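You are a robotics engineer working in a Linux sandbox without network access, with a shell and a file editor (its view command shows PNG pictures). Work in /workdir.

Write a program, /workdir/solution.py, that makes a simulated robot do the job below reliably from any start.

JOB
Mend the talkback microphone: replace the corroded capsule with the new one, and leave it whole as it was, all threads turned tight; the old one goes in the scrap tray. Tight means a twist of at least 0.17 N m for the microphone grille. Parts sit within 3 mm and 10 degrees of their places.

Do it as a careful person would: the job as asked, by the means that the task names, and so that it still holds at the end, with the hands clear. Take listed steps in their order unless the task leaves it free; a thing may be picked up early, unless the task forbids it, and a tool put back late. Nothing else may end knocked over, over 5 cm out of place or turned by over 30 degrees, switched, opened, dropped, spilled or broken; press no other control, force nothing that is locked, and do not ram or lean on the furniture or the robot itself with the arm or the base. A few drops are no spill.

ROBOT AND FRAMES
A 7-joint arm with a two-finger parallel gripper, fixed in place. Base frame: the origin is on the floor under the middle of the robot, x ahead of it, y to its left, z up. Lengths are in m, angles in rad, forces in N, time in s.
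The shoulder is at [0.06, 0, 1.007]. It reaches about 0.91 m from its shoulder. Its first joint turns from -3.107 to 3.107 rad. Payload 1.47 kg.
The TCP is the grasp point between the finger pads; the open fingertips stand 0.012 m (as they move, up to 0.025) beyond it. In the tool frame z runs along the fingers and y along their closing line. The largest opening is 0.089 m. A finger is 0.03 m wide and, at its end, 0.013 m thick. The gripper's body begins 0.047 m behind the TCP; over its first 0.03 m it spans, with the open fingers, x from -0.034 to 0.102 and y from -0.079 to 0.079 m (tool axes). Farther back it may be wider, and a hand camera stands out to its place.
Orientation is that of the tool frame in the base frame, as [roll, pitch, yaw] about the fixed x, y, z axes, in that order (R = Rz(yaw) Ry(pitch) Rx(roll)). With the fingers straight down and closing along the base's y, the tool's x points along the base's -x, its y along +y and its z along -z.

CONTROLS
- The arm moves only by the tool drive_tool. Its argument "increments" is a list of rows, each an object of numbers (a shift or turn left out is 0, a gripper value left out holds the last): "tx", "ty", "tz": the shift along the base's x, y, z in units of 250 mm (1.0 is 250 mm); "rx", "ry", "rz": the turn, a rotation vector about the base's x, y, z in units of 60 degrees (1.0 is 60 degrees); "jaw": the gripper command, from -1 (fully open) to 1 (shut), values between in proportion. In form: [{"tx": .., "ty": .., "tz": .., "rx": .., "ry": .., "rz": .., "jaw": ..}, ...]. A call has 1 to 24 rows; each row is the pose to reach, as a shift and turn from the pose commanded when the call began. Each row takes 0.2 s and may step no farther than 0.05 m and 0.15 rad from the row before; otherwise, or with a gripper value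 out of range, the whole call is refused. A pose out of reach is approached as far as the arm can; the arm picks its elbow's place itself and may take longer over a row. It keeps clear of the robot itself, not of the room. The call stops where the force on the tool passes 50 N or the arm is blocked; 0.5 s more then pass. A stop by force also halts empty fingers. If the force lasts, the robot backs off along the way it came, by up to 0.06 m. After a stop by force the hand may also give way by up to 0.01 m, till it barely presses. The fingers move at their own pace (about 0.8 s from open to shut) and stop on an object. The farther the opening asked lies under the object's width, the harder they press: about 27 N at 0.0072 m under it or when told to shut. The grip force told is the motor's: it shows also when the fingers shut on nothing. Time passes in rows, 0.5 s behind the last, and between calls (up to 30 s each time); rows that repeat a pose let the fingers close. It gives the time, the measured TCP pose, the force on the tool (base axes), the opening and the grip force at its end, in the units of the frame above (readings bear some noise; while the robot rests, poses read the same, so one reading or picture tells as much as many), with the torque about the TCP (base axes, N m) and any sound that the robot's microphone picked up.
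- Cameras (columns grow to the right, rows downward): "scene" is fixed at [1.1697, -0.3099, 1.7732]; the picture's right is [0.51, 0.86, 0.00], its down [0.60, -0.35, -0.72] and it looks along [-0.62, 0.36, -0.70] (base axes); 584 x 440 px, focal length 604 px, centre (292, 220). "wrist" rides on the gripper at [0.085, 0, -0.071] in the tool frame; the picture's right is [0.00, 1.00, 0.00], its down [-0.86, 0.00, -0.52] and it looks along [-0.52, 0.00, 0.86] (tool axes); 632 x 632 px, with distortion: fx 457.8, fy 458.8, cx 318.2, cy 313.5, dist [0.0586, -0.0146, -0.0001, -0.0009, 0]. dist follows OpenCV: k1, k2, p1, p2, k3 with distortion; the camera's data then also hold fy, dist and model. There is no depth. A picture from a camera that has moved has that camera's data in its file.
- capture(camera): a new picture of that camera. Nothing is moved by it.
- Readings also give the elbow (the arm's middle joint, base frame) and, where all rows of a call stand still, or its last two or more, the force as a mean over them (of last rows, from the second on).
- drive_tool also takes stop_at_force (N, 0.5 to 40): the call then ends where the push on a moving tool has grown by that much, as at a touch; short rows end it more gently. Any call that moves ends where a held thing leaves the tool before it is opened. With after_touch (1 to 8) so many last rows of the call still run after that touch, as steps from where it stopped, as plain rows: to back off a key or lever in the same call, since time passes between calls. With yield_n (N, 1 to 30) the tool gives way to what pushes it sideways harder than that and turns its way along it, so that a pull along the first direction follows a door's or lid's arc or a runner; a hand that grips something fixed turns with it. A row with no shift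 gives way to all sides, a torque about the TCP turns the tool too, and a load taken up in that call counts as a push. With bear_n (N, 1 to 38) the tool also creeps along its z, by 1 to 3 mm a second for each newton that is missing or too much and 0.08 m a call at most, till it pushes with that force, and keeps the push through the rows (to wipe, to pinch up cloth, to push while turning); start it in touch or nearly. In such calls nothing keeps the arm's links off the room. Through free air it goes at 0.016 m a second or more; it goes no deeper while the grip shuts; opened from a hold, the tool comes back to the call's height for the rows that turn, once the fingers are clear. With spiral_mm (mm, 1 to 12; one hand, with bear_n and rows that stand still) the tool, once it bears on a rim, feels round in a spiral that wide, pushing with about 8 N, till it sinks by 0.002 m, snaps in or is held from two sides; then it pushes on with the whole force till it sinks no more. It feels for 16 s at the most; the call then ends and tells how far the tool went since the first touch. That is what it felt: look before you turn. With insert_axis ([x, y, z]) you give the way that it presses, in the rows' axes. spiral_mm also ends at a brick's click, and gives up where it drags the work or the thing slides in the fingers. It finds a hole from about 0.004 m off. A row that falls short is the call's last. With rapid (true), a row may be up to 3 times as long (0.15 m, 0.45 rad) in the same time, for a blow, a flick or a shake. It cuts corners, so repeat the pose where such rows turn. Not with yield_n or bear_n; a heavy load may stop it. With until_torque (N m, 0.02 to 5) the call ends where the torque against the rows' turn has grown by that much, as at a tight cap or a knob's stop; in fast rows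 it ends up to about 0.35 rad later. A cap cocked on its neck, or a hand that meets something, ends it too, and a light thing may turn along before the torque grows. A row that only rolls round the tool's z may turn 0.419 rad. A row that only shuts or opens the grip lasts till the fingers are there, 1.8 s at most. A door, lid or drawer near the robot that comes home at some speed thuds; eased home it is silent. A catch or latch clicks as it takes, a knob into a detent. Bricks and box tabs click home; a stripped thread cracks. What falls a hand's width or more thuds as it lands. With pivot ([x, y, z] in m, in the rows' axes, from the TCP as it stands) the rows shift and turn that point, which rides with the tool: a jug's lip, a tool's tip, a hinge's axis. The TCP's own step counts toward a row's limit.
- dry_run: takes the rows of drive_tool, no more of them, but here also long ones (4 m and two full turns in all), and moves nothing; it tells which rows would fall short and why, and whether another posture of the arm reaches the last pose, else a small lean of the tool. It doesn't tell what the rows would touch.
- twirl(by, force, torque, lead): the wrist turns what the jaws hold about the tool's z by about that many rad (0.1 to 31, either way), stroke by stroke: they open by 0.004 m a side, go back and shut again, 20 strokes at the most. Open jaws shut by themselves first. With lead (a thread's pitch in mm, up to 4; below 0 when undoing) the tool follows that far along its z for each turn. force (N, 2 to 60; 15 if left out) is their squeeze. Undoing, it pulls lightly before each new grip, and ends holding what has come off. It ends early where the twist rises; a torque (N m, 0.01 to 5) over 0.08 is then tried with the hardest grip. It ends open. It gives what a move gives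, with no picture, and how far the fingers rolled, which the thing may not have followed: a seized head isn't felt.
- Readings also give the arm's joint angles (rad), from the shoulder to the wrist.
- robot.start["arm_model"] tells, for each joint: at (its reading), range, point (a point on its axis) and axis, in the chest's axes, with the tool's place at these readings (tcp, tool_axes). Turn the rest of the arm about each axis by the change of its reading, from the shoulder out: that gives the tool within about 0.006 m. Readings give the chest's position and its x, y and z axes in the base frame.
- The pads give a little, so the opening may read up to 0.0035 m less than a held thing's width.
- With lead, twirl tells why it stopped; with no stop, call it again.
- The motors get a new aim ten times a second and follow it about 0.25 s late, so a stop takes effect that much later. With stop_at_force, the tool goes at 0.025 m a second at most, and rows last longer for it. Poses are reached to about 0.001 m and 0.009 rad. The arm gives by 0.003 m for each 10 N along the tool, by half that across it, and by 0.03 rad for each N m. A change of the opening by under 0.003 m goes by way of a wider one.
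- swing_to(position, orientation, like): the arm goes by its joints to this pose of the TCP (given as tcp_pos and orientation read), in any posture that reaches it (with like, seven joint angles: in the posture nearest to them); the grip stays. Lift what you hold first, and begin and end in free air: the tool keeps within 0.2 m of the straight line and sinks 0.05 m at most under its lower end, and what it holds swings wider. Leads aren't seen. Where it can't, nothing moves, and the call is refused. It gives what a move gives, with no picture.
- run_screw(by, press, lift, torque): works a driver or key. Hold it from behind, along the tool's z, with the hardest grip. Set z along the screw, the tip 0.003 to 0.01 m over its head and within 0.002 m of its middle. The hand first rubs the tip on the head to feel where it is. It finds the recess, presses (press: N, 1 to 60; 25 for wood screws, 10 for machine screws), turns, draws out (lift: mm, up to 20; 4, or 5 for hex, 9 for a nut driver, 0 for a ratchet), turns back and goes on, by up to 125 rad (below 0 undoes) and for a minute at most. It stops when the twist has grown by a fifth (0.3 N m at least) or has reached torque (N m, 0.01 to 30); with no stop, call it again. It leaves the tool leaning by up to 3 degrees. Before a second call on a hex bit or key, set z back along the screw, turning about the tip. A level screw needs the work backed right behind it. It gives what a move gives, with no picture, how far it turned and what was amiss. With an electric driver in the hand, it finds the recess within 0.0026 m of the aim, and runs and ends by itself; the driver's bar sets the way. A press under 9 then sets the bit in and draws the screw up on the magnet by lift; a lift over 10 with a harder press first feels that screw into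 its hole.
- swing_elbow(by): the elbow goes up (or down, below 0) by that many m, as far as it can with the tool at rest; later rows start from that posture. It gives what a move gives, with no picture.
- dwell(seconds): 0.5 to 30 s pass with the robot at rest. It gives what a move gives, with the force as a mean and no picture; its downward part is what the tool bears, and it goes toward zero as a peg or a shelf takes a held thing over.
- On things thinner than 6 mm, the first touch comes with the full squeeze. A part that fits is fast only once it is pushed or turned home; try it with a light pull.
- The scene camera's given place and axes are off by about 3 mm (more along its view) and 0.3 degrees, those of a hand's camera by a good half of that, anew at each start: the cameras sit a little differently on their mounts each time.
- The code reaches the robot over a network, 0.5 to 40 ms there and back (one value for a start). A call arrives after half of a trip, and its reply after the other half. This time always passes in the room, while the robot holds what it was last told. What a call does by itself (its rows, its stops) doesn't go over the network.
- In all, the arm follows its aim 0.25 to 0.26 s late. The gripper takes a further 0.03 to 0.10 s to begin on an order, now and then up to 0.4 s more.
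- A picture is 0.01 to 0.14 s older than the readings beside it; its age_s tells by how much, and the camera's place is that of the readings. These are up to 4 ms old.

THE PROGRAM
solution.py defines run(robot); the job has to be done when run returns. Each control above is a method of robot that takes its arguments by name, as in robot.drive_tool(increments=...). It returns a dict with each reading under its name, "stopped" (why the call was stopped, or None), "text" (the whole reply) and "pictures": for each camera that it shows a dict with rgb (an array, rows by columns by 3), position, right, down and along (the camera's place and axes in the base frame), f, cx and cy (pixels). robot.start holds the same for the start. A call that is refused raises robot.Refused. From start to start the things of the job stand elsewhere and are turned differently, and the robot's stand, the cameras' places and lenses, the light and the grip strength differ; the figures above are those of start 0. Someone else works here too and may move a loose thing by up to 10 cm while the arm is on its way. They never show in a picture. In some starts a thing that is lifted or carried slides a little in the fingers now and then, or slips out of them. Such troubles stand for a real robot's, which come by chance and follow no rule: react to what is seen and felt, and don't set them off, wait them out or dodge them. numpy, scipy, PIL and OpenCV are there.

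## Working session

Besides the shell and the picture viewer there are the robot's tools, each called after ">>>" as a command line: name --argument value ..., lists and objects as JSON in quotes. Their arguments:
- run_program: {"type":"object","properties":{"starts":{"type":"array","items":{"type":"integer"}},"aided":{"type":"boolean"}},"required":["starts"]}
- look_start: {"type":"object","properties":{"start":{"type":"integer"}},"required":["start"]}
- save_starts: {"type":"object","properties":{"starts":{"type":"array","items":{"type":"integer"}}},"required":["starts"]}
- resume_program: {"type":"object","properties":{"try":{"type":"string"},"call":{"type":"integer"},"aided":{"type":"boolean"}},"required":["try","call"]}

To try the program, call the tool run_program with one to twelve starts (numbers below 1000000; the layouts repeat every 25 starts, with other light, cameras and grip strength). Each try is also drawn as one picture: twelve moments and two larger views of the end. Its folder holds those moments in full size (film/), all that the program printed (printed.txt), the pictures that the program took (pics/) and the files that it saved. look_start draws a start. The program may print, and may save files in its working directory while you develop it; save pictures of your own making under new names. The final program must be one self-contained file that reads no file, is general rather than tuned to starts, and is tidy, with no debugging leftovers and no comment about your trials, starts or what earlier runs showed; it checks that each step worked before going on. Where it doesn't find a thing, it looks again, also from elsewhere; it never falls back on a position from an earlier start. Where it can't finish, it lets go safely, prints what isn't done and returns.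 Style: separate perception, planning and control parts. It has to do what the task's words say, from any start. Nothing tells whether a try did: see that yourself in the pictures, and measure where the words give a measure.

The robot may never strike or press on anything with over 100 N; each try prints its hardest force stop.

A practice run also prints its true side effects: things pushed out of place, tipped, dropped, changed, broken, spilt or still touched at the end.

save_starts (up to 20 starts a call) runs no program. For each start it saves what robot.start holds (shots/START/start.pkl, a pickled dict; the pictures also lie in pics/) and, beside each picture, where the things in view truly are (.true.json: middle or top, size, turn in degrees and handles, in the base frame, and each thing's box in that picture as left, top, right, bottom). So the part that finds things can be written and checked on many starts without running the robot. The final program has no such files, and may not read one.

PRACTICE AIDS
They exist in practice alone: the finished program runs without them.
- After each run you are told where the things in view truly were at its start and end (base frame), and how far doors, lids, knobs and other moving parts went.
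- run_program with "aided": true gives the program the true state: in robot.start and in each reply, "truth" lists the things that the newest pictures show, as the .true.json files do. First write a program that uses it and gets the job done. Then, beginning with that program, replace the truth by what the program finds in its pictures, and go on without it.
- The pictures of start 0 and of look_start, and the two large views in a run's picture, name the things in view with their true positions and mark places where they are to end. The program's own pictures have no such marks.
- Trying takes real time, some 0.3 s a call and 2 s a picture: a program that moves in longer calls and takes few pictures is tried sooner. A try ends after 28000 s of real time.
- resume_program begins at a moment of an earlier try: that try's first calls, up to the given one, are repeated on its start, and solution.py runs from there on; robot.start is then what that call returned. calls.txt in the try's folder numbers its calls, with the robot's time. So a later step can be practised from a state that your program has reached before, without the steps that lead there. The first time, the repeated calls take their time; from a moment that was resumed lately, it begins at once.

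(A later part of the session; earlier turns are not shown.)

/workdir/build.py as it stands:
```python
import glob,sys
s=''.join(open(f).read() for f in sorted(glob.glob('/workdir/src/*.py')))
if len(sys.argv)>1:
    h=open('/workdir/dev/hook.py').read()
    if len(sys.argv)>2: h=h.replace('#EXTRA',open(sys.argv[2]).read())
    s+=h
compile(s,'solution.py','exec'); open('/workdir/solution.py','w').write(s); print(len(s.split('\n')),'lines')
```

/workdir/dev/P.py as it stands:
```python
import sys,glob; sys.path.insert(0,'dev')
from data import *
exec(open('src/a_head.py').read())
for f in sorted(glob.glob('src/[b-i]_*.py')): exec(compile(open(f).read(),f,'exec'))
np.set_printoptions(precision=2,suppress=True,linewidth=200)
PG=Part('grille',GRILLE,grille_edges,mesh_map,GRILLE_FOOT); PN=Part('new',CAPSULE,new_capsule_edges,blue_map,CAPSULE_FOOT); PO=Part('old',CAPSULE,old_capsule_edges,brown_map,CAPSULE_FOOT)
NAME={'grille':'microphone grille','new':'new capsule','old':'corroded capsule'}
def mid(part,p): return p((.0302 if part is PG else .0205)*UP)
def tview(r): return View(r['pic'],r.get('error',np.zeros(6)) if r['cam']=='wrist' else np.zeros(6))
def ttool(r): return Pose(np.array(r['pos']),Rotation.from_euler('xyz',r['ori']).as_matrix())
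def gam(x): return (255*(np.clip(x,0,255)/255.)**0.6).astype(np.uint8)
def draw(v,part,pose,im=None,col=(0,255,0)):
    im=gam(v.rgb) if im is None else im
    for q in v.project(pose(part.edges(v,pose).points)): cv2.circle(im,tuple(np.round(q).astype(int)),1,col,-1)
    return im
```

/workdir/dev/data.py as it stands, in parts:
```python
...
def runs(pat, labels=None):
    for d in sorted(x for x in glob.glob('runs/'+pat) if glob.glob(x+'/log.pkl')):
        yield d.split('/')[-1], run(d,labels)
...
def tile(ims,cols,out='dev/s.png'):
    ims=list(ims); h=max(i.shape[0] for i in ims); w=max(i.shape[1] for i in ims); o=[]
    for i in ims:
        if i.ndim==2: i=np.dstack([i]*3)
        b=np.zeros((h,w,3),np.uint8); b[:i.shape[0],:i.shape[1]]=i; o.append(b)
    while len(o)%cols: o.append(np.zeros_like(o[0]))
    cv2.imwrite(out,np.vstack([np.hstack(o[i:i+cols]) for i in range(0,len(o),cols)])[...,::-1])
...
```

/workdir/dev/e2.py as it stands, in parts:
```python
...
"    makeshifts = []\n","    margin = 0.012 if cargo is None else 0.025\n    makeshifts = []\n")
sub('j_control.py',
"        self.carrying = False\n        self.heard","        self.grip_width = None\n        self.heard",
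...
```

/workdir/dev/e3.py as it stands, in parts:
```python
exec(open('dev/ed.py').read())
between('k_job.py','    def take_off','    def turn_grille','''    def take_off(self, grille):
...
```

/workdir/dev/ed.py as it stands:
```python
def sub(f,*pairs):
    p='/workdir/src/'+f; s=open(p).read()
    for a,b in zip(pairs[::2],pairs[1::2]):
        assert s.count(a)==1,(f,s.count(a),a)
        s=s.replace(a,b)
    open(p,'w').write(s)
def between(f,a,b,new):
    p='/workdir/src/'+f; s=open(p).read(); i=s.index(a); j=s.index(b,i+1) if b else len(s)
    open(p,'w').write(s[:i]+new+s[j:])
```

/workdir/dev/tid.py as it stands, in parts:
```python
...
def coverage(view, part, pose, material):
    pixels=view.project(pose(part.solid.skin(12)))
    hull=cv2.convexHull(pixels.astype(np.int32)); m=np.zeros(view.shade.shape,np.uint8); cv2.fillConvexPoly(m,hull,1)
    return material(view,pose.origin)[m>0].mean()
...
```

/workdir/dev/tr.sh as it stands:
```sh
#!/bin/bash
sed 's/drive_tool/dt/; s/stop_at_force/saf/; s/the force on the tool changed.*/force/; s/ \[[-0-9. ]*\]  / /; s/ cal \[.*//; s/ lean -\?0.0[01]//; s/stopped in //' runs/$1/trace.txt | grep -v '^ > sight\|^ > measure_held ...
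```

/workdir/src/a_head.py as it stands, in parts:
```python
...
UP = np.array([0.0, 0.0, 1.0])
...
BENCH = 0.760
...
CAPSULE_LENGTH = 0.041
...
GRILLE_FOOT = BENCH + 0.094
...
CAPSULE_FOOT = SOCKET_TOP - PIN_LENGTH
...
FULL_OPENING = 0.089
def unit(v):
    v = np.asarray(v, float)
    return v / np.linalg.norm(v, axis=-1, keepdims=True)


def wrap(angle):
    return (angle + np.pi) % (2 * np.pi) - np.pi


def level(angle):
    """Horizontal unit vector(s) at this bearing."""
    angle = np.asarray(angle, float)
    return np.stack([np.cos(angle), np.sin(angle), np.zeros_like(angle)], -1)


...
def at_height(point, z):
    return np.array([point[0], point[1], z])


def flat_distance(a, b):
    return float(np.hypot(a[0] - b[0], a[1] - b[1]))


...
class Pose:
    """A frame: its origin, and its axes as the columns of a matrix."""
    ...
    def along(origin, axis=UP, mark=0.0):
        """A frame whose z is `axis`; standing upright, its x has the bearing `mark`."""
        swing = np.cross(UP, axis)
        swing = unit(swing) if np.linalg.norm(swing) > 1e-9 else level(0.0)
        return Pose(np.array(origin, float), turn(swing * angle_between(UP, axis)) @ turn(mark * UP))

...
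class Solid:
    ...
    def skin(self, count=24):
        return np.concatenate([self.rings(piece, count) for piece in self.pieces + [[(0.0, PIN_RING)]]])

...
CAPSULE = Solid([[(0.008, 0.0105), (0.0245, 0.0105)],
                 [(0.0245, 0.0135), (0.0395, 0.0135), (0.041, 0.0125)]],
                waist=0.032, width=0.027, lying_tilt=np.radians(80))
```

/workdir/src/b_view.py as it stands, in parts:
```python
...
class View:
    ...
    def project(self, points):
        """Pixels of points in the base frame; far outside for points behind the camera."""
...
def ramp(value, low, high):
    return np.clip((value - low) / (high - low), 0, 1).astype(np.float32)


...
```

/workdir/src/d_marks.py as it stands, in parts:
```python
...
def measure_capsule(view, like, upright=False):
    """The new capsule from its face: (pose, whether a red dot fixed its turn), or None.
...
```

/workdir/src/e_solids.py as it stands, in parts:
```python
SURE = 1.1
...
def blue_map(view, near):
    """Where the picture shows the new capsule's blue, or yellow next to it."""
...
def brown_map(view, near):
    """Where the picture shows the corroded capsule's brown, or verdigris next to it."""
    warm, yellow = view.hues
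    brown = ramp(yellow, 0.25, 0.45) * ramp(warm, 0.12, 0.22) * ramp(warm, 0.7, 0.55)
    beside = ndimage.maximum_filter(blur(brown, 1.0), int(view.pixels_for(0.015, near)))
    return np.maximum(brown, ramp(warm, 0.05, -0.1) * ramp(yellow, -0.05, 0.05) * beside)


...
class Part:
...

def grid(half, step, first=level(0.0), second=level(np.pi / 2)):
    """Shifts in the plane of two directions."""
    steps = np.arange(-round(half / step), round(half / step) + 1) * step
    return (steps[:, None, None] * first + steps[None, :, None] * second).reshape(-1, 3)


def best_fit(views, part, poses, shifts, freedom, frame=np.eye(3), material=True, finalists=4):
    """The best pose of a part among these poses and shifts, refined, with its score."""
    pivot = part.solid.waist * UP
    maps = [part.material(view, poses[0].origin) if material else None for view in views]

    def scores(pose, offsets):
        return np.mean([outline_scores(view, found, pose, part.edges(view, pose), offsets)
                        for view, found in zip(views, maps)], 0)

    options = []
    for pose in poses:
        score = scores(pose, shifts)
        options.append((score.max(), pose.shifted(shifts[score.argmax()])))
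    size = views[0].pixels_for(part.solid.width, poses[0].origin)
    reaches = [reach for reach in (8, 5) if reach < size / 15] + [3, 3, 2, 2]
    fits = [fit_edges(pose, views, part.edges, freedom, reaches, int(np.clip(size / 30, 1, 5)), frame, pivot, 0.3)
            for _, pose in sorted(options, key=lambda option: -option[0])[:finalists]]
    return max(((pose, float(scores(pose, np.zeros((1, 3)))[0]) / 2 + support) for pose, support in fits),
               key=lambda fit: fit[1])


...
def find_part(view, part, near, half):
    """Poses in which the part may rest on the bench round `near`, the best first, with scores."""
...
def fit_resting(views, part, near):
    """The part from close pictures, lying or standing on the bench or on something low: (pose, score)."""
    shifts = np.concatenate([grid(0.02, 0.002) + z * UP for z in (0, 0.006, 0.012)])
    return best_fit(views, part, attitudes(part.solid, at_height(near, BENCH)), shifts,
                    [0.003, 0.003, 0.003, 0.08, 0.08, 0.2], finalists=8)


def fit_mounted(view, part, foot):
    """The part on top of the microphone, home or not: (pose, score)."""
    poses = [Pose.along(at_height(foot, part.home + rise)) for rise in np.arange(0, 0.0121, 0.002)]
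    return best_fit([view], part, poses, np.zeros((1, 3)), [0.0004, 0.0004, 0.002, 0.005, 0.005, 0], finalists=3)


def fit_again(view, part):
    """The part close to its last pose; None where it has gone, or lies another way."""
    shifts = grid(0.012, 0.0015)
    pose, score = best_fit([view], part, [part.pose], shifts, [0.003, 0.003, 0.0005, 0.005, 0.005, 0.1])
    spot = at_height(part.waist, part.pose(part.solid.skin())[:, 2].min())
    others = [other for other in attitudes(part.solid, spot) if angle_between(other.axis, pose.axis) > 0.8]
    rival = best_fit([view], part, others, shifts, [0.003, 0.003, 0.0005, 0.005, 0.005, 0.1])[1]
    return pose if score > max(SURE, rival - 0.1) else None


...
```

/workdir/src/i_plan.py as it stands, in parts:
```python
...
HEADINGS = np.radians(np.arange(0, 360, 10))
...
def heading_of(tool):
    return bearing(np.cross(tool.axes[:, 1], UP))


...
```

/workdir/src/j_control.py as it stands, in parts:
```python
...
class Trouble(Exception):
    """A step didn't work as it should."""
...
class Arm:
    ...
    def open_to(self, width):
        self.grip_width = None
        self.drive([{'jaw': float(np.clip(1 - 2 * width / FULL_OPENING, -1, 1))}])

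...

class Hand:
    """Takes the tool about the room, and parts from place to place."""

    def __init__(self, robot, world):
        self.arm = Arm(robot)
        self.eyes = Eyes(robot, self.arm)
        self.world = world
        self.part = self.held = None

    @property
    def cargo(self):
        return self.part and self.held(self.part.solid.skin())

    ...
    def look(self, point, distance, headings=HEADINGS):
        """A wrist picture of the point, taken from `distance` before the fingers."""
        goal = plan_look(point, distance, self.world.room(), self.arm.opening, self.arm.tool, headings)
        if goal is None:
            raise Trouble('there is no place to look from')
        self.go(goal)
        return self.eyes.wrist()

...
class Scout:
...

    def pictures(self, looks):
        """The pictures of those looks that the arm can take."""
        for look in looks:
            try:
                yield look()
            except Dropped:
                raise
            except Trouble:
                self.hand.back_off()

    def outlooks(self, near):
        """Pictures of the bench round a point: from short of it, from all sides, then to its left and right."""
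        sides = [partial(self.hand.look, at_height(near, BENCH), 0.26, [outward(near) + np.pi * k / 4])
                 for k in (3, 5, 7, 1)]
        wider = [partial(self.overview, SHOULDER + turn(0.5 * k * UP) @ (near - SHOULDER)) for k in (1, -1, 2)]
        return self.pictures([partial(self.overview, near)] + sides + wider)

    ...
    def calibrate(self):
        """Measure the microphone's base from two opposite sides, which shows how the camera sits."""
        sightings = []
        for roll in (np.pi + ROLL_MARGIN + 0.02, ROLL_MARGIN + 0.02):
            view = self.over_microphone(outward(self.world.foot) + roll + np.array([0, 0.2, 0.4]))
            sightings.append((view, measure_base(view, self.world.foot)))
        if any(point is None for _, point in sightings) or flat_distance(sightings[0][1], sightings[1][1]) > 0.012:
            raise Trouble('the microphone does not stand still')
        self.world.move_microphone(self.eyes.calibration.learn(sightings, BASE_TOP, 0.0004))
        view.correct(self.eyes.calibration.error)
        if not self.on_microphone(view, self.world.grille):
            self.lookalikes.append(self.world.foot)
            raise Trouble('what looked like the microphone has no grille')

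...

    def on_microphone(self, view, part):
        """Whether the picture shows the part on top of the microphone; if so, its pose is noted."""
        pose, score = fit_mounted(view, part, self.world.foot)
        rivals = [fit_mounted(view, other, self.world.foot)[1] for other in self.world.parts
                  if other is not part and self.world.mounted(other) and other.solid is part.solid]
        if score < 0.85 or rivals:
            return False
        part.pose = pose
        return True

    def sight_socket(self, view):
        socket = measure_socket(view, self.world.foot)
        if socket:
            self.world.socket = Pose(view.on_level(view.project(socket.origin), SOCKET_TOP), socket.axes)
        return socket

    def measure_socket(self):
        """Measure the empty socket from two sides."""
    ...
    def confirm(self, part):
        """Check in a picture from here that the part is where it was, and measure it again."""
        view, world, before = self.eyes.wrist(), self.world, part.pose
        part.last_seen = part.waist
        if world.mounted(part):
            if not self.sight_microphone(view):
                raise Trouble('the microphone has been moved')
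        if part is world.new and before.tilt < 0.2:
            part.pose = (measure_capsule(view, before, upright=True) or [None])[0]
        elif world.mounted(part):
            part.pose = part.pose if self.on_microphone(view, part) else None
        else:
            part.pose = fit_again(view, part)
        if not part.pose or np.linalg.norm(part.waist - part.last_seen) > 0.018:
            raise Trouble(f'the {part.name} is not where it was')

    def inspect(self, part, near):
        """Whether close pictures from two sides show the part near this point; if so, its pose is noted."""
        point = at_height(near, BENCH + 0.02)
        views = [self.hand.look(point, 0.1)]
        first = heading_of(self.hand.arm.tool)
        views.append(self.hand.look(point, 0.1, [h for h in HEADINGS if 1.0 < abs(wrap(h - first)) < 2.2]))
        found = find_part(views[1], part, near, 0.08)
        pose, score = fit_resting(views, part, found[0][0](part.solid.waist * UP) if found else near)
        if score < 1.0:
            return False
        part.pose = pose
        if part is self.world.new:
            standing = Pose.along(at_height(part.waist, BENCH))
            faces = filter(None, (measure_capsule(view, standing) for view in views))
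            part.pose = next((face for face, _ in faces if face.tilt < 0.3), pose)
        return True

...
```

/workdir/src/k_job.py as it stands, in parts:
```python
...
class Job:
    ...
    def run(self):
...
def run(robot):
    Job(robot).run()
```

```bash
cd /workdir && python3 - <<'E'
exec(open('dev/ed.py').read())
sub('e_solids.py',"""    return np.maximum(brown, ramp(warm, 0.05, -0.1) * ramp(yellow, -0.05, 0.05) * beside)
""","""    verdigris = ramp(warm, 0.05, -0.1) * ramp(yellow, -0.05, 0.05) * beside
    return np.maximum(brown, verdigris) * (1 - blue_map(view, near))
""","""def grid(half,""","""def coverage(view, material, points):
    \"\"\"The mean of a material's map within the outline of these points.\"\"\"
    inside = np.zeros(material.shape, np.uint8)
    cv2.fillConvexPoly(inside, cv2.convexHull(view.project(points).astype(np.int32)), 1)
    return float((material * inside).sum() / max(inside.sum(), 1))


def grid(half,""","""    return max(((pose, float(scores(pose, np.zeros((1, 3)))[0]) / 2 + support) for pose, support in fits),
               key=lambda fit: fit[1])
""","""    pose, score = max(((pose, float(scores(pose, np.zeros((1, 3)))[0]) / 2 + support) for pose, support in fits),
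                      key=lambda fit: fit[1])
    if material:
        shown = np.mean([coverage(view, found, pose(part.solid.skin())) for view, found in zip(views, maps)])
        score *= float(ramp(shown, 0.05, 0.2))
    return pose, score
""")
between('e_solids.py','def fit_mounted','def fit_again','''def fit_mounted(views, part, foot):
    """The part on top of the microphone, whether home, loose or caught askew: (pose, score)."""
    seat = at_height(foot, part.home)
    poses = [Pose.along(seat + rise * UP) for rise in np.arange(0, 0.0121, 0.002)]
    upright = best_fit(views, part, poses, np.zeros((1, 3)), [0.0004, 0.0004, 0.002, 0.005, 0.005, 0], finalists=3)
    if upright[1] > SURE:
        return upright
    poses = [Pose.along(seat, unit(UP + slope * level(k * np.pi / 4))) for slope in (0.15, 0.35) for k in range(8)]
    headroom = 0.012 if part.solid is CAPSULE else CAPSULE_FOOT + CAPSULE_LENGTH - GRILLE_FOOT
    shifts = np.concatenate([grid(0.004, 0.002) + rise * UP for rise in np.arange(0.002, headroom, 0.002)])
    pose, score = best_fit(views, part, poses, shifts, [0.002, 0.002, 0.002, 0.08, 0.08, 0])
    return (pose, score) if score > max(upright[1] + 0.2, 1.0) else upright


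''')
E
cat > dev/tm.py <<'E'
exec(open('dev/P.py').read())
import collections
D=collections.defaultdict(list)
for name,R in runs('0[23][0179]*'):
    for k,r in enumerate(R):
        if r['cam']!='wrist' or 'talkback microphone' not in r['T']: continue
        foot=at_height(r['T']['talkback microphone']['centre'],BENCH)
        if flat_distance(r['pos'],foot)>.01 or r['pos'][2]<.93: continue
        v=tview(r); g=r['T'].get('microphone grille')
        on=[P for P in (PG,PN,PO) if (t:=r['T'].get(NAME[P.name])) and flat_distance(t['centre'],foot)<.015 and t['centre'][2]<.892]
        on=on[:1]
        if r['width']<.03 or .047<r['width']<.0505 and r['label']=='put_on': continue
        for P in (PG,PN,PO):
            if P not in on and (k+len(name))%3: continue
            pose,s=fit_mounted([v],P,foot)
            t=r['T'].get(NAME[P.name])
            D[P.name,on[0].name if on else None].append((s,np.degrees(pose.tilt),1000*np.linalg.norm(mid(P,pose)-t['centre']) if P in on else 0,t['tilt'] if P in on else 0,int(name[:3]),int(name.split('start')[1]),k+2))
for n,a in D.items():
    a=np.array(a); print(n,len(a),np.percentile(a[:,0],[0,5,50,95,100]))
    b=a[(a[:,0]<1.1)|(a[:,1]>2)|(a[:,2]>2)] if n[0]==n[1] else a[a[:,0]>.7]
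    if len(b): print(b)
E
time python3 dev/tm.py
```

```text
('grille', 'grille') 162 [1.33 1.57 1.77 1.89 1.92]
[[ 1.62  0.16  2.05  0.   27.   14.   21.  ]
 [ 1.68  0.04  2.21  0.   27.    3.    5.  ]
 [ 1.58  0.1   2.24  0.   27.    3.   20.  ]
 [ 1.84  0.33  3.38  0.   27.    5.    4.  ]
 [ 1.92  0.44  3.19  0.   27.    5.    5.  ]
 [ 1.79  0.45  2.81  0.   29.   11.    4.  ]
 [ 1.74  0.74  4.43  0.   29.   11.    5.  ]
 [ 1.77  0.5   2.04  0.   29.   11.    6.  ]
 [ 1.72  0.5   2.42  0.   29.   11.   20.  ]
 [ 1.61  0.42  2.52  0.   29.   11.   21.  ]
 [ 1.76  0.28  3.32  0.   29.   16.    4.  ]
 [ 1.74  0.18  4.09  0.   29.   16.    5.  ]
 [ 1.66  0.43  2.09  0.   29.   16.   20.  ]
 [ 1.82  0.29  2.04  0.   29.   17.    5.  ]
 [ 1.83  0.29  2.32  0.   29.   17.    6.  ]
 [ 1.73  0.5   2.19  0.   29.   17.   21.  ]
 [ 1.56  0.37  2.5   0.   29.    2.    4.  ]
 [ 1.64  0.35  2.75  0.   29.    2.    5.  ]
 [ 1.68  0.29  2.62  0.   29.   20.    4.  ]
 [ 1.83  0.35  3.35  0.   29.    5.    4.  ]
 [ 1.89  0.43  3.35  0.   29.    5.    5.  ]
 [ 1.87  0.2   2.71  0.   29.    7.    4.  ]
 [ 1.85  0.17  2.84  0.   29.    7.    5.  ]
 [ 1.84  0.14  2.43  0.   29.    7.    6.  ]
 [ 1.73  0.21  2.69  0.   29.    7.   21.  ]
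 [ 1.61  0.19  4.16  0.   29.    9.    4.  ]
 [ 1.8   0.22  2.88  0.   29.    9.    5.  ]
 [ 1.64  0.44  2.14  0.   29.    9.   21.  ]
 [ 1.67  0.3   2.3   0.   29.    9.   22.  ]
 [ 1.85  0.41  4.19  0.   30.   15.    4.  ]
 [ 1.81  0.35  4.35  0.   30.   15.    5.  ]
 [ 1.84  0.49  2.23  0.   30.   21.    5.  ]
 [ 1.87  0.39  2.28  0.   30.   21.    6.  ]
 [ 1.86  0.42  2.29  0.   30.   21.   22.  ]
 [ 1.57  0.28  2.04  0.   30.   22.    4.  ]
 [ 1.66  0.25  2.37  0.   30.   22.    5.  ]
 [ 1.73  0.28  2.19  0.   30.   22.   22.  ]
 [ 1.84  0.28  2.12  0.   30.   24.   26.  ]
 [ 1.8   0.42  2.49  0.   31.   26.    4.  ]
 [ 1.85  0.39  2.59  0.   31.   26.    5.  ]
 [ 1.54  0.27  2.15  0.   31.   26.   30.  ]
 [ 1.78  0.41  2.08  0.   31.   26.   31.  ]
 [ 1.84  0.25  2.29  0.   31.   27.    6.  ]
 [ 1.81  0.41  2.13  0.   31.   28.    6.  ]
 [ 1.64  0.31  2.4   0.   31.   29.    4.  ]
 [ 1.67  0.35  2.32  0.   31.   29.    5.  ]
 [ 1.74  0.23  2.14  0.   31.   30.    5.  ]
 [ 1.78  0.27  2.11  0.   31.   30.    6.  ]
 [ 1.54  0.28  2.19  0.   31.   30.   27.  ]
 [ 1.74  0.2   2.06  0.   31.   30.   28.  ]]
('new', 'grille') 60 [0. 0. 0. 0. 0.]
('old', 'grille') 60 [0. 0. 0. 0. 0.]
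('old', 'old') 53 [0.86 1.02 1.23 1.42 1.46]
[[ 0.92  0.09  0.39  0.   27.    1.    8.  ]
 [ 1.08  0.12  1.57  0.   27.    3.    8.  ]
 [ 1.09 17.83  9.58  0.   29.   11.    8.  ]
 [ 1.13  0.07  2.18  0.   29.   17.    8.  ]
 [ 1.46  1.5   2.42  0.   30.   21.    9.  ]
 [ 1.06  6.72  2.2   0.   31.   25.    9.  ]
 [ 1.3  14.6   2.7  15.   31.   25.   10.  ]
 [ 1.15 19.25 16.33 15.   31.   25.   12.  ]
 [ 1.18 21.92 14.99 15.   31.   25.   13.  ]
 [ 1.29 18.13  1.62 15.   31.   25.   21.  ]
 [ 1.32 13.41  1.31 15.   31.   25.   22.  ]
 [ 1.22 11.73  1.09 15.   31.   25.   23.  ]
 [ 1.26 16.59  3.69 15.   31.   25.   24.  ]
 [ 1.3  14.89  2.64 15.   31.   25.   25.  ]
 [ 1.23  1.75  2.61 15.   31.   25.   26.  ]
 [ 1.21 16.95  1.61 15.   31.   25.   27.  ]
 [ 1.25 15.63  3.17 15.   31.   25.   28.  ]
 [ 1.24 11.88  2.77 15.   31.   25.   29.  ]
 [ 1.27 13.8   1.52 15.   31.   25.   30.  ]
 [ 1.21  5.91  3.   15.   31.   25.   31.  ]
 [ 1.3  12.41  1.87 15.   31.   25.   32.  ]
 [ 1.06  0.04  1.81  0.   31.   26.    9.  ]
 [ 0.86  0.29  1.86  0.   31.   27.    9.  ]
 [ 0.96  0.06  1.86  0.   31.   30.    9.  ]]
('new', 'new') 35 [1.12 1.23 1.49 1.62 1.63]
[[ 1.25  3.34  2.59  0.   27.   14.   18.  ]
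 [ 1.41  0.05  5.34  0.   27.   18.   17.  ]
 [ 1.59  0.36  2.05  0.   29.   20.   17.  ]
 [ 1.57  0.1   2.33  0.   29.    7.   17.  ]
 [ 1.44  0.28  2.39  0.   30.    0.   20.  ]
 [ 1.58  0.22  2.21  0.   30.   19.   20.  ]
 [ 1.59  0.25  2.23  0.   30.   19.   21.  ]
 [ 1.23  0.04  3.92  0.   30.    4.   18.  ]
 [ 1.12  4.03  3.04  0.   31.   26.   27.  ]
 [ 1.25  0.31  2.05  0.   31.   27.   27.  ]
 [ 1.27  0.02  2.15  0.   31.   28.   38.  ]
 [ 1.31  0.23  2.33  0.   31.   29.   83.  ]
 [ 1.26  0.1   2.34  0.   31.   30.   19.  ]]
('grille', None) 25 [0.   0.   0.16 0.37 0.4 ]
('new', None) 25 [0. 0. 0. 0. 0.]
('old', None) 25 [0.   0.   0.32 1.53 1.67]
[[ 1.12 21.17  0.    0.   27.   14.   12.  ]
 [ 1.21 18.    0.    0.   29.   11.   12.  ]
 [ 1.17 11.93  0.    0.   30.    0.   13.  ]
 [ 1.2  13.09  0.    0.   30.   13.   12.  ]
 [ 1.21 13.69  0.    0.   30.   15.   12.  ]
 [ 1.29 19.51  0.    0.   30.   19.   12.  ]
 [ 1.05 15.83  0.    0.   30.   21.   12.  ]
 [ 1.22 20.17  0.    0.   30.   23.   12.  ]
 [ 1.67 19.63  0.    0.   30.    4.   13.  ]
 [ 1.17 21.96  0.    0.   31.   26.   21.  ]
 [ 1.07 16.82  0.    0.   31.   27.   21.  ]
 [ 1.6  21.98  0.    0.   31.   29.   78.  ]]
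('grille', 'new') 15 [0.05 0.05 0.26 0.44 0.51]
('old', 'new') 15 [0.   0.   0.   0.03 0.1 ]
('grille', 'old') 20 [0.13 0.17 0.32 0.5  0.5 ]
('new', 'old') 20 [0.   0.   0.   0.   0.01]
real	6m12.823s
user	6m5.811s
sys	0m5.998s
```

```bash
cd /workdir && python3 - <<'E'
exec(open('dev/ed.py').read())
between('e_solids.py','def fit_mounted','def fit_again','''def fit_mounted(views, part, foot):
    """The part on top of the microphone, upright at any height or as it last sat there: (pose, score)."""
    poses = [Pose.along(at_height(foot, part.home + rise)) for rise in np.arange(0, 0.0121, 0.002)]
    poses += [part.pose] if part.pose and part.pose.tilt > 0.1 else []
    return best_fit(views, part, poses, np.zeros((1, 3)), [0.0004, 0.0004, 0.002, 0.005, 0.005, 0], finalists=3)


def fit_askew(views, part, foot):
    """The part caught at a slant on top of the microphone, from pictures of two sides: (pose, score)."""
    seat = at_height(foot, part.home)
    poses = [Pose.along(seat, unit(UP + slope * level(k * np.pi / 4))) for slope in (0.15, 0.35) for k in range(8)]
    headroom = 0.012 if part.solid is CAPSULE else CAPSULE_FOOT + CAPSULE_LENGTH - GRILLE_FOOT
    shifts = np.concatenate([grid(0.004, 0.002) + rise * UP for rise in np.arange(0.002, headroom, 0.002)])
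    return best_fit(views, part, poses, shifts, [0.002, 0.002, 0.002, 0.08, 0.08, 0])


''')
between('j_control.py','    def on_microphone','    def sight_socket','''    def on_microphone(self, part, *views):
        """Whether the pictures show the part on top of the microphone; if so, its pose is noted."""
        foot = self.world.foot
        if any(measure_socket(view, foot) for view in views):
            return False
        pose, score = fit_mounted(views, part, foot)
        if len(views) > 1:
            askew, rival = fit_askew(views, part, foot)
            if rival > score + 0.15:
                pose, score = askew, rival
        if score < 0.7:
            return False
        part.pose = pose
        return True

''')
sub('j_control.py',"self.on_microphone(view, self.world.grille)","self.on_microphone(self.world.grille, view)",
"part.pose if self.on_microphone(view, part) else None","part.pose if self.on_microphone(part, view) else None",
"""        if part is world.new and before.tilt < 0.2:
""","""        if part is world.new and before.tilt < 0.1:
""")
between('j_control.py','    def inspect','XXXX' and None,'''    def two_sides(self, look):
        """Two pictures by `look(headings)`, from sides about a quarter turn apart."""
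        first = look(HEADINGS)
        heading = heading_of(self.hand.arm.tool)
        return first, look([other for other in HEADINGS if 1.0 < abs(wrap(other - heading)) < 2.2])

    def inspect(self, part, near):
        """Whether close pictures from two sides show the part near this point; if so, its pose is noted."""
        views = self.two_sides(partial(self.hand.look, at_height(near, BENCH + 0.02), 0.1))
        found = find_part(views[1], part, near, 0.08)
        pose, score = fit_resting(views, part, found[0][0](part.solid.waist * UP) if found else near)
        if score < 1.0:
            return False
        part.pose = pose
        if part is self.world.new:
            standing = Pose.along(at_height(part.waist, BENCH))
            faces = filter(None, (measure_capsule(view, standing) for view in views))
            part.pose = next((face for face, _ in faces if face.tilt < 0.3), pose)
        return True

    def search(self, part):
        """Find a part whose place isn't known."""
        world, dismissed = self.world, []
        self.hand.arm.open_to(FULL_OPENING)
        if flat_distance(part.last_seen, world.foot) < 0.06:
            if self.on_microphone(part, *self.two_sides(self.over_microphone)):
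                return
        for view in self.outlooks(part.last_seen):
            for pose, score in find_part(view, part, part.last_seen, 0.45):
                near = pose(part.solid.waist * UP)
                if score > 0.9 and all(flat_distance(near, other) > 0.02 for other in dismissed):
                    dismissed.append(near)
                    if any(self.tries([partial(self.inspect, part, near)])):
                        return
        raise Trouble(f'the {part.name} is nowhere to be seen')
''')
sub('j_control.py','''    def pictures(self, looks):
        """The pictures of those looks that the arm can take."""
''','''    def tries(self, looks):
        """The results of those looks that the arm can take."""
''')
s=open('src/j_control.py').read().replace('self.pictures(','self.tries(').replace('\n\n\n\nclass Hand','\n\n\nclass Hand'); open('src/j_control.py','w').write(s)
E
cat > dev/tm2.py <<'E'
exec(open('dev/P.py').read())
n=0;m=0;miss=[]
for name,R in runs('0[23][0179]*'):
    for k,r in enumerate(R):
        if r['cam']!='wrist' or 'talkback microphone' not in r['T']: continue
        foot=at_height(r['T']['talkback microphone']['centre'],BENCH)
        if flat_distance(r['pos'],foot)>.01 or r['pos'][2]<.93 or r['width']<.03 or .047<r['width']<.0505 and r['label']=='put_on': continue
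        on=[P for P in (PG,PN,PO) if (t:=r['T'].get(NAME[P.name])) and flat_distance(t['centre'],foot)<.015 and t['centre'][2]<.892]
        s=measure_socket(tview(r),foot)
        if on: n+=1; s and print('FALSE',name,k+2)
        else: m+=1; s or miss.append((name,k+2))
print(n,m,miss)
R=run('runs/031_start25'); foot=np.array([.57,.253,BENCH])
for a,b in ((10,12),(10,13),(21,22),(23,24),(25,26)):
    V=[tview(R[a-2]),tview(R[b-2])]; u=fit_mounted(V,PO,foot); p,s=fit_askew(V,PO,foot)
    print('%.2f %.2f tilt %.1f'%(u[1],s,np.degrees(p.tilt)),1000*(mid(PO,p)-R[a-2]['T']['corroded capsule']['centre']))
E
time python3 dev/tm2.py; W=150 dev/tr.sh 031_start29 | sed -n '/FORCED/,/== scrap/p' | grep -v '^   [0-9]* dt' | head -24 | tr '\n' ';'
```

```text
250 72 [('030_start22', 12)]
0.66 1.14 tilt 13.4 [1.35 1.03 0.81]
0.66 1.15 tilt 13.4 [1.24 1.08 0.97]
0.53 0.99 tilt 8.2 [ 0.39 -0.27 -0.7 ]
0.51 0.94 tilt 8.6 [ 0.21 -0.17 -0.83]
0.53 0.94 tilt 4.6 [ 0.32 -0.1  -2.19]
FORCED DROP; !  take_off the part slipped out of the fingers;== search grille;   pic 7; < sight_microphone [703.3 213.2] err [0.3 0.2];   pic 8;   pic 9;   pic 10; > inspect grille;   pic 11;   pic 12; < inspect None;   pic 13;   pic 14;   pic 15;   214 swing_to 0 {'position': [0.5706592156762695, -0.09811811986018275, 1.1], 'like': [-0.1898266808880874, 0.1, 0.0, 1.6, 0.0, 1.5, -2.541592653589;   pic 16;   221 swing_to 0 {'position': [0.19399493657831124, 0.5024394062684319, 1.1], 'like': [1.3101733191119127, 0.1, 0.0, 1.6, 0.0, 1.5, -2.54159265358979;   pic 17; !  search the grille is nowhere to be seen;== search grille;   pic 18; < sight_microphone [703.3 213.1] err [0.3 0.1];   pic 19;
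real	2m9.270s
user	1m37.480s
sys	0m7.398s
```

```bash
cd /workdir && python3 dev/mkdrop.py 25:o:1:0 31:o:1:0.004 32:o:1:0.007 33:n:1:0.028 34:n:1:0.034 35:g:1:0.004 36:g:1:0.008 37:n:1:0.024 && python3 build.py dev dev/extra.py
```

```text
2146 lines
```

>>> run_program --starts '[25,31,32,33,34,35,36,37]' --aided true

```text
start 25: the program ran to its end; ended at 2069 s after 1144 calls; force stops 0; side effects: talk worn was dropped, not set down; picture: runs/032_start25/film.png
truly, at the start (base frame, m): talkback microphone middle [0.57, 0.253, 0.812], turned -106.0 degrees; new capsule middle [0.547, 0.399, 0.786], turned -32.0 degrees; microphone grille middle [0.57, 0.253, 0.884], turned -106.0 degrees; talk scrap top [0.53, 0.109, 0.764], turned -88.0 degrees; scrap tray middle [0.53, 0.109, 0.773], turned -88.0 degrees
truly, at the end (base frame, m): talkback microphone middle [0.57, 0.254, 0.812], turned -106.0 degrees; microphone grille middle [0.57, 0.254, 0.884], turned -1.0 degrees; talk scrap top [0.53, 0.109, 0.764], turned -88.0 degrees; white capsule block middle [0.547, 0.399, 0.767], turned -52.0 degrees; scrap tray middle [0.53, 0.109, 0.773], turned -88.0 degrees; duster middle [0.812, 0.142, 0.76]
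truly, parts that move: tester key slides from 0 (shut) to 2 (open) mm: -0 at the start, -0 to -0 on the way, -0 at the end; spring contact slides from 0 (shut) to 3 (open) mm: -0 at the start, -0 to -0 on the way, -0 at the end; charger switch turns from -12 (shut) to 12 (open) degrees: -12 at the start, -12 to -12 on the way, -12 at the end; desk lamp switch slides from 0 (shut) to 2 (open) mm: -0 at the start, -0 to -0 on the way, -0 at the end
FORCED DROP o 1 0.0
Trouble: the part slipped out of the fingers
Trouble: the corroded capsule is nowhere to be seen
Trouble: the corroded capsule is nowhere to be seen
Trouble: the corroded capsule is nowhere to be seen
Trouble: the corroded capsule is nowhere to be seen
Trouble: the corroded capsule is nowhere to be seen
Trouble: the corroded capsule is nowhere to be seen
Not done: the corroded capsule is not in the scrap tray.
surve take_ scrap searc searc searc searc searc searc plug_ put_o screw T 0.27 turned 18.9 sim 2069 cpu 351 pics 161

start 31: the program ran to its end; ended at 456 s after 297 calls; force stops 0; side effects: none; picture: runs/032_start31/film.png
truly, at the start (base frame, m): talkback microphone middle [0.554, 0.234, 0.812], turned -92.0 degrees; new capsule middle [0.585, 0.424, 0.786], turned -86.0 degrees; microphone grille middle [0.554, 0.234, 0.884], turned -92.0 degrees; talk scrap top [0.515, 0.093, 0.764], turned -89.0 degrees; white capsule block middle [0.585, 0.424, 0.767], turned -106.0 degrees
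truly, at the end (base frame, m): talkback microphone middle [0.554, 0.234, 0.812], turned -92.0 degrees; microphone grille middle [0.554, 0.234, 0.884], turned -27.0 degrees; corroded capsule middle [0.517, 0.098, 0.784], turned -101.0 degrees; talk scrap top [0.516, 0.093, 0.764], turned -89.0 degrees; scrap tray middle [0.516, 0.093, 0.773], turned -89.0 degrees; white capsule block middle [0.585, 0.424, 0.767], turned -106.0 degrees; duster middle [0.812, 0.142, 0.76]; battery tester middle [0.85, 0.34, 0.775], turned 0.0 degrees
truly, parts that move: tester key slides from 0 (shut) to 2 (open) mm: -0 at the start, -0 to -0 on the way, -0 at the end; charger switch turns from -12 (shut) to 12 (open) degrees: -12 at the start, -12 to -12 on the way, -12 at the end; spring contact slides from 0 (shut) to 3 (open) mm: -0 at the start, -0 to -0 on the way, -0 at the end
FORCED DROP o 1 0.004
Trouble: the part slipped out of the fingers
Trouble: the corroded capsule is not where it was
surve take_ scrap searc scrap searc plug_ put_o screw T 0.28 turned 18.8 sim 456 cpu 55 pics 29

start 32: the program ran to its end; ended at 428 s after 285 calls; force stops 0; side effects: none; picture: runs/032_start32/film.png
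truly, at the start (base frame, m): talkback microphone middle [0.626, 0.175, 0.812], turned -103.0 degrees; new capsule middle [0.625, 0.313, 0.786], turned -59.0 degrees; microphone grille middle [0.626, 0.175, 0.884], turned -103.0 degrees; talk scrap top [0.556, 0.0, 0.764], turned -98.0 degrees; scrap tray middle [0.556, 0.0, 0.773], turned -98.0 degrees
truly, at the end (base frame, m): talkback microphone middle [0.626, 0.175, 0.812], turned -103.0 degrees; microphone grille middle [0.626, 0.175, 0.884], turned -9.0 degrees; corroded capsule middle [0.56, 0.004, 0.784], turned -96.0 degrees; talk scrap top [0.556, 0.0, 0.764], turned -98.0 degrees; white capsule block middle [0.625, 0.313, 0.767], turned -79.0 degrees; scrap tray middle [0.556, 0.0, 0.773], turned -98.0 degrees; tester key middle [0.888, 0.215, 0.782], slid to -0.0 (shut 0.0, open 0.002); duster middle [0.862, 0.042, 0.76]; battery tester middle [0.9, 0.24, 0.775], turned 0.0 degrees; charger switch middle [0.878, 0.428, 0.789], turned to -12.0 degrees (shut -12.0, open 12.0)
truly, parts that move: tester key slides from 0 (shut) to 2 (open) mm: -0 at the start, -0 to -0 on the way, -0 at the end; charger switch turns from -12 (shut) to 12 (open) degrees: -12 at the start, -12 to -12 on the way, -12 at the end; spring contact slides from 0 (shut) to 3 (open) mm: -0 at the start, -0 to -0 on the way, -0 at the end
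FORCED DROP o 1 0.007
Trouble: the part slipped out of the fingers
surve take_ scrap searc scrap plug_ put_o screw T 0.24 turned 18.8 sim 428 cpu 48 pics 25

start 33: the program ran to its end; ended at 284 s after 176 calls; force stops 0; side effects: none; picture: runs/032_start33/film.png
truly, at the start (base frame, m): talkback microphone middle [0.611, 0.255, 0.812], turned -96.0 degrees; new capsule middle [0.585, 0.425, 0.786], turned -97.0 degrees; microphone grille middle [0.611, 0.255, 0.884], turned -96.0 degrees; talk scrap top [0.596, 0.111, 0.764], turned -87.0 degrees; scrap tray middle [0.596, 0.111, 0.773], turned -87.0 degrees
truly, at the end (base frame, m): talkback microphone middle [0.611, 0.255, 0.812], turned -96.0 degrees; new capsule middle [0.666, 0.443, 0.78], turned -87.0 degrees; microphone grille middle [0.641, 0.348, 0.79], turned -78.0 degrees; corroded capsule middle [0.598, 0.114, 0.784], turned -106.0 degrees; talk scrap top [0.596, 0.111, 0.764], turned -87.0 degrees; white capsule block middle [0.585, 0.425, 0.767], turned -117.0 degrees; charger switch middle [0.928, 0.528, 0.789], turned to -12.0 degrees (shut -12.0, open 12.0); battery tester middle [0.95, 0.34, 0.775], turned 0.0 degrees; scrap tray middle [0.596, 0.111, 0.773], turned -87.0 degrees; battery charger middle [0.98, 0.58, 0.778], turned 0.0 degrees
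truly, parts that move: tester key slides from 0 (shut) to 2 (open) mm: -0 at the start, -0 to -0 on the way, -0 at the end; charger switch turns from -12 (shut) to 12 (open) degrees: -12 at the start, -12 to -12 on the way, -12 at the end
FORCED DROP n 1 0.028
Trouble: the part slipped out of the fingers
Trouble: there is no way to take the new capsule
Trouble: there is no way to take the new capsule
Trouble: there is no way to take the new capsule
Trouble: there is no way to take the new capsule
Trouble: there is no way to take the new capsule
Trouble: there is no way to take the new capsule
Not done: the new capsule is not fitted.
Not done: the grille is not screwed on tight.
surve take_ scrap plug_ searc stand stand stand stand stand stand T 0.01 turned None sim 284 cpu 37 pics 18

start 34: the program ran to its end; ended at 270 s after 166 calls; force stops 0; side effects: none; picture: runs/032_start34/film.png
truly, at the start (base frame, m): talkback microphone middle [0.547, 0.263, 0.812], turned -92.0 degrees; new capsule middle [0.489, 0.398, 0.786], turned -69.0 degrees; microphone grille middle [0.547, 0.263, 0.884], turned -92.0 degrees; talk scrap top [0.513, 0.089, 0.764], turned -80.0 degrees; scrap tray middle [0.513, 0.089, 0.773], turned -80.0 degrees
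truly, at the end (base frame, m): talkback microphone middle [0.547, 0.263, 0.812], turned -92.0 degrees; new capsule middle [0.481, 0.501, 0.78], turned 66.0 degrees; microphone grille middle [0.593, 0.371, 0.79], turned -53.0 degrees; corroded capsule middle [0.515, 0.092, 0.784], turned -102.0 degrees; talk scrap top [0.513, 0.089, 0.764], turned -80.0 degrees; white capsule block middle [0.488, 0.397, 0.767], turned -89.0 degrees; charger switch middle [0.828, 0.528, 0.789], turned to -12.0 degrees (shut -12.0, open 12.0); spring contact middle [0.825, 0.37, 0.787], slid to -0.0 (shut 0.0, open 0.003); spring contact middle [0.855, 0.535, 0.793], slid to -0.0 (shut 0.0, open 0.003); tester key middle [0.838, 0.315, 0.782], slid to -0.0 (shut 0.0, open 0.002)
truly, parts that move: tester key slides from 0 (shut) to 2 (open) mm: -0 at the start, -0 to -0 on the way, -0 at the end; charger switch turns from -12 (shut) to 12 (open) degrees: -12 at the start, -12 to -12 on the way, -12 at the end; spring contact slides from 0 (shut) to 3 (open) mm: -0 at the start, -0 to -0 on the way, -0 at the end
FORCED DROP n 1 0.034
Trouble: the part slipped out of the fingers
Trouble: there is no way to take the new capsule
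Trouble: there is no way to take the new capsule
Trouble: there is no way to take the new capsule
Trouble: there is no way to take the new capsule
Trouble: there is no way to take the new capsule
Trouble: there is no way to take the new capsule
Not done: the new capsule is not fitted.
Not done: the grille is not screwed on tight.
surve take_ scrap plug_ searc stand stand stand stand stand stand T 0.03 turned None sim 270 cpu 30 pics 17

start 35: the program ran to its end; ended at 449 s after 306 calls; force stops 0; side effects: none; picture: runs/032_start35/film.png
truly, at the start (base frame, m): talkback microphone middle [0.234, 0.518, 0.812], turned -26.0 degrees; new capsule middle [0.136, 0.677, 0.786], turned -24.0 degrees; microphone grille middle [0.234, 0.518, 0.884], turned -26.0 degrees; talk scrap top [0.352, 0.392, 0.764], turned -36.0 degrees; scrap tray middle [0.352, 0.392, 0.773], turned -36.0 degrees; white capsule block middle [0.136, 0.677, 0.767], turned -44.0 degrees
truly, at the end (base frame, m): talkback microphone middle [0.234, 0.518, 0.812], turned -27.0 degrees; microphone grille middle [0.234, 0.518, 0.884], turned -144.0 degrees; corroded capsule middle [0.352, 0.395, 0.784], turned -26.0 degrees; talk scrap top [0.352, 0.392, 0.764], turned -36.0 degrees; scrap tray middle [0.352, 0.392, 0.773], turned -36.0 degrees; white capsule block middle [0.136, 0.677, 0.767], turned -44.0 degrees; tester key middle [0.405, 0.78, 0.782], slid to -0.0 (shut 0.0, open 0.002); duster middle [0.509, 0.639, 0.76]; battery tester middle [0.396, 0.806, 0.775], turned 45.0 degrees; charger switch middle [0.248, 0.923, 0.789], turned to -12.0 degrees (shut -12.0, open 12.0)
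truly, parts that move: tester key slides from 0 (shut) to 2 (open) mm: -0 at the start, -0 to -0 on the way, -0 at the end; charger switch turns from -12 (shut) to 12 (open) degrees: -12 at the start, -12 to -12 on the way, -12 at the end; spring contact slides from 0 (shut) to 3 (open) mm: -0 at the start, -0 to -0 on the way, -0 at the end
FORCED DROP g 1 0.004
Trouble: the part slipped out of the fingers
surve take_ searc take_ scrap plug_ put_o screw T 0.26 turned 19.0 sim 449 cpu 34 pics 24

start 36: the program ran to its end; ended at 307 s after 202 calls; force stops 0; side effects: none; picture: runs/032_start36/film.png
truly, at the start (base frame, m): talkback microphone middle [0.583, 0.154, 0.812], turned -85.0 degrees; new capsule middle [0.618, 0.28, 0.786], turned -62.0 degrees; microphone grille middle [0.583, 0.154, 0.884], turned -85.0 degrees; talk scrap top [0.508, -0.026, 0.764], turned -92.0 degrees; scrap tray middle [0.508, -0.026, 0.773], turned -92.0 degrees
truly, at the end (base frame, m): talkback microphone middle [0.583, 0.154, 0.812], turned -85.0 degrees; new capsule middle [0.583, 0.154, 0.878], turned -86.0 degrees; microphone grille middle [0.692, 0.079, 0.785], turned -107.0 degrees; corroded capsule middle [0.51, -0.025, 0.784], turned -125.0 degrees; talk scrap top [0.508, -0.026, 0.764], turned -92.0 degrees; white capsule block middle [0.618, 0.28, 0.767], turned -82.0 degrees; scrap tray middle [0.508, -0.026, 0.773], turned -92.0 degrees; tester key middle [0.838, 0.215, 0.782], slid to -0.0 (shut 0.0, open 0.002); duster middle [0.812, 0.042, 0.76]; battery tester middle [0.85, 0.24, 0.775], turned 0.0 degrees
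truly, parts that move: tester key slides from 0 (shut) to 2 (open) mm: -0 at the start, -0 to -0 on the way, -0 at the end; charger switch turns from -12 (shut) to 12 (open) degrees: -12 at the start, -12 to -12 on the way, -12 at the end; spring contact slides from 0 (shut) to 3 (open) mm: -0 at the start, -0 to -0 on the way, -0 at the end; desk lamp switch slides from 0 (shut) to 2 (open) mm: -0 at the start, -0 to -0 on the way, -0 at the end
FORCED DROP g 1 0.008
Trouble: the part slipped out of the fingers
Trouble: there is no way to take the grille
Trouble: there is no way to take the grille
Trouble: there is no way to take the grille
Trouble: there is no way to take the grille
Trouble: there is no way to take the grille
Trouble: there is no way to take the grille
Not done: the grille is not screwed on tight.
surve take_ searc scrap plug_ stand stand stand stand stand stand T -0.03 turned None sim 307 cpu 48 pics 24

start 37: the program ran to its end; ended at 291 s after 181 calls; force stops 0; side effects: none; picture: runs/032_start37/film.png
truly, at the start (base frame, m): talkback microphone middle [0.545, 0.153, 0.812], turned -72.0 degrees; new capsule middle [0.694, 0.26, 0.786], turned -70.0 degrees; microphone grille middle [0.545, 0.153, 0.884], turned -72.0 degrees; talk scrap top [0.53, -0.001, 0.764], turned -91.0 degrees
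truly, at the end (base frame, m): talkback microphone middle [0.545, 0.153, 0.812], turned -72.0 degrees; new capsule middle [0.689, 0.485, 0.772], turned 36.0 degrees; microphone grille middle [0.591, 0.255, 0.79], turned -47.0 degrees; corroded capsule middle [0.533, 0.004, 0.784], turned -82.0 degrees; talk scrap top [0.53, -0.001, 0.764], turned -91.0 degrees; charger switch middle [0.878, 0.428, 0.789], turned to -12.0 degrees (shut -12.0, open 12.0); white capsule block middle [0.694, 0.259, 0.767], turned -90.0 degrees; battery charger middle [0.93, 0.48, 0.778], turned 0.0 degrees
truly, parts that move: tester key slides from 0 (shut) to 2 (open) mm: -0 at the start, -0 to -0 on the way, -0 at the end; spring contact slides from 0 (shut) to 3 (open) mm: -0 at the start, -0 to -0 on the way, -0 at the end; charger switch turns from -12 (shut) to 12 (open) degrees: -12 at the start, -12 to -12 on the way, -12 at the end
FORCED DROP n 1 0.024
Trouble: the part slipped out of the fingers
Trouble: there is no way to take the new capsule
Trouble: there is no way to take the new capsule
Trouble: there is no way to take the new capsule
Trouble: there is no way to take the new capsule
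Trouble: there is no way to take the new capsule
Trouble: there is no way to take the new capsule
Not done: the new capsule is not fitted.
Not done: the grille is not screwed on tight.
surve take_ scrap plug_ searc stand stand stand stand stand stand T -0.01 turned None sim 291 cpu 39 pics 17
```

```bash
cd /workdir && for s in 33 34 36 37; do W=150 dev/tr.sh 032_start$s | grep '< search\|< inspect'; done; W=120 dev/tr.sh 032_start25 | sed -n '/FORCED/,$p' | grep -v '^   [0-9]* [ds]' | head -42 | tr '\n' ';' | tr -s ' '; cat > dev/x.py <<'E'
exec(open('dev/P.py').read())
ims=[]
for s in (33,34,36,37):
    R=[r for r in run('runs/032_start%d'%s) if r['label']=='search']
    ims+=[R[-3],R[-1]]
R=[r for r in run('runs/032_start25') if r['label']=='search']
print([r['T'].get('corroded capsule') for r in R[:30] if 'corroded capsule' in r['T']][:2])
ims+=R[0:4]
tile([cv2.resize(gam(tview(r).rgb),None,fx=.7,fy=.7) for r in ims],4)
E
python3 dev/x.py
```

```text
 < inspect at [665. 442. 801.] tilt 177.9 err [-0.3 -0.9  0.6] tilt* 180 dyaw 176
 < search at [665. 442. 801.] tilt 177.9 err [-0.3 -0.9  0.6] tilt* 180 dyaw 176
 < inspect at [481. 501. 801.] tilt 178.9 err [ 0.1 -0.   0.2] tilt* 180 dyaw 25
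 < search at [481. 501. 801.] tilt 178.9 err [ 0.1 -0.   0.2] tilt* 180 dyaw 25
 < inspect at [721.  70. 785.] tilt 90.4 err [-0.  -0.2  0.2] tilt* 90 dyaw -89
 < search at [721.  70. 785.] tilt 90.4 err [-0.  -0.2  0.2] tilt* 90 dyaw -89
 < inspect at [698. 468. 770.] tilt 82.3 err [-0.6  0.3  0.5] tilt* 83 dyaw 80
 < search at [698. 468. 770.] tilt 82.3 err [-0.6  0.3  0.5] tilt* 83 dyaw 80
FORCED DROP; ! scrap the part slipped out of the fingers;== search corroded capsule; pic 10; < sight_microphone [570.2 253.8] err [ 0.2 -0.2]; pic 11; < sight_microphone [570.2 253.6] err [ 0.2 -0.4]; pic 12; > inspect corroded capsule; ! inspect there is no place to look from; > inspect corroded capsule; pic 13; ! inspect there is no place to look from; > inspect corroded capsule; pic 14; pic 15; < inspect None; pic 16; > inspect corroded capsule; pic 17; pic 18; < inspect None; pic 19; pic 20; > inspect corroded capsule; pic 21; ! inspect there is no place to look from; pic 22; > inspect corroded capsule; ! inspect there is no place to look from; > inspect corroded capsule; pic 23; pic 24; < inspect None; pic 25; > inspect corroded capsule; pic 26; pic 27; < inspect None; > inspect corroded capsule; pic 28; ! inspect there is no place to look from;[{'name': 'corroded capsule', 'centre': [0.886, 0.26, 0.773], 'size': [0.027, 0.027, 0.041], 'yaw': 29.0, 'tilt': 81, 'foot_top_z': [0.751, 0.794]}, {'name': 'corroded capsule', 'centre': [0.886, 0.26, 0.773], 'size': [0.027, 0.027, 0.041], 'yaw': 29.0, 'tilt': 81, 'foot_top_z': [0.751, 0.794]}]
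```

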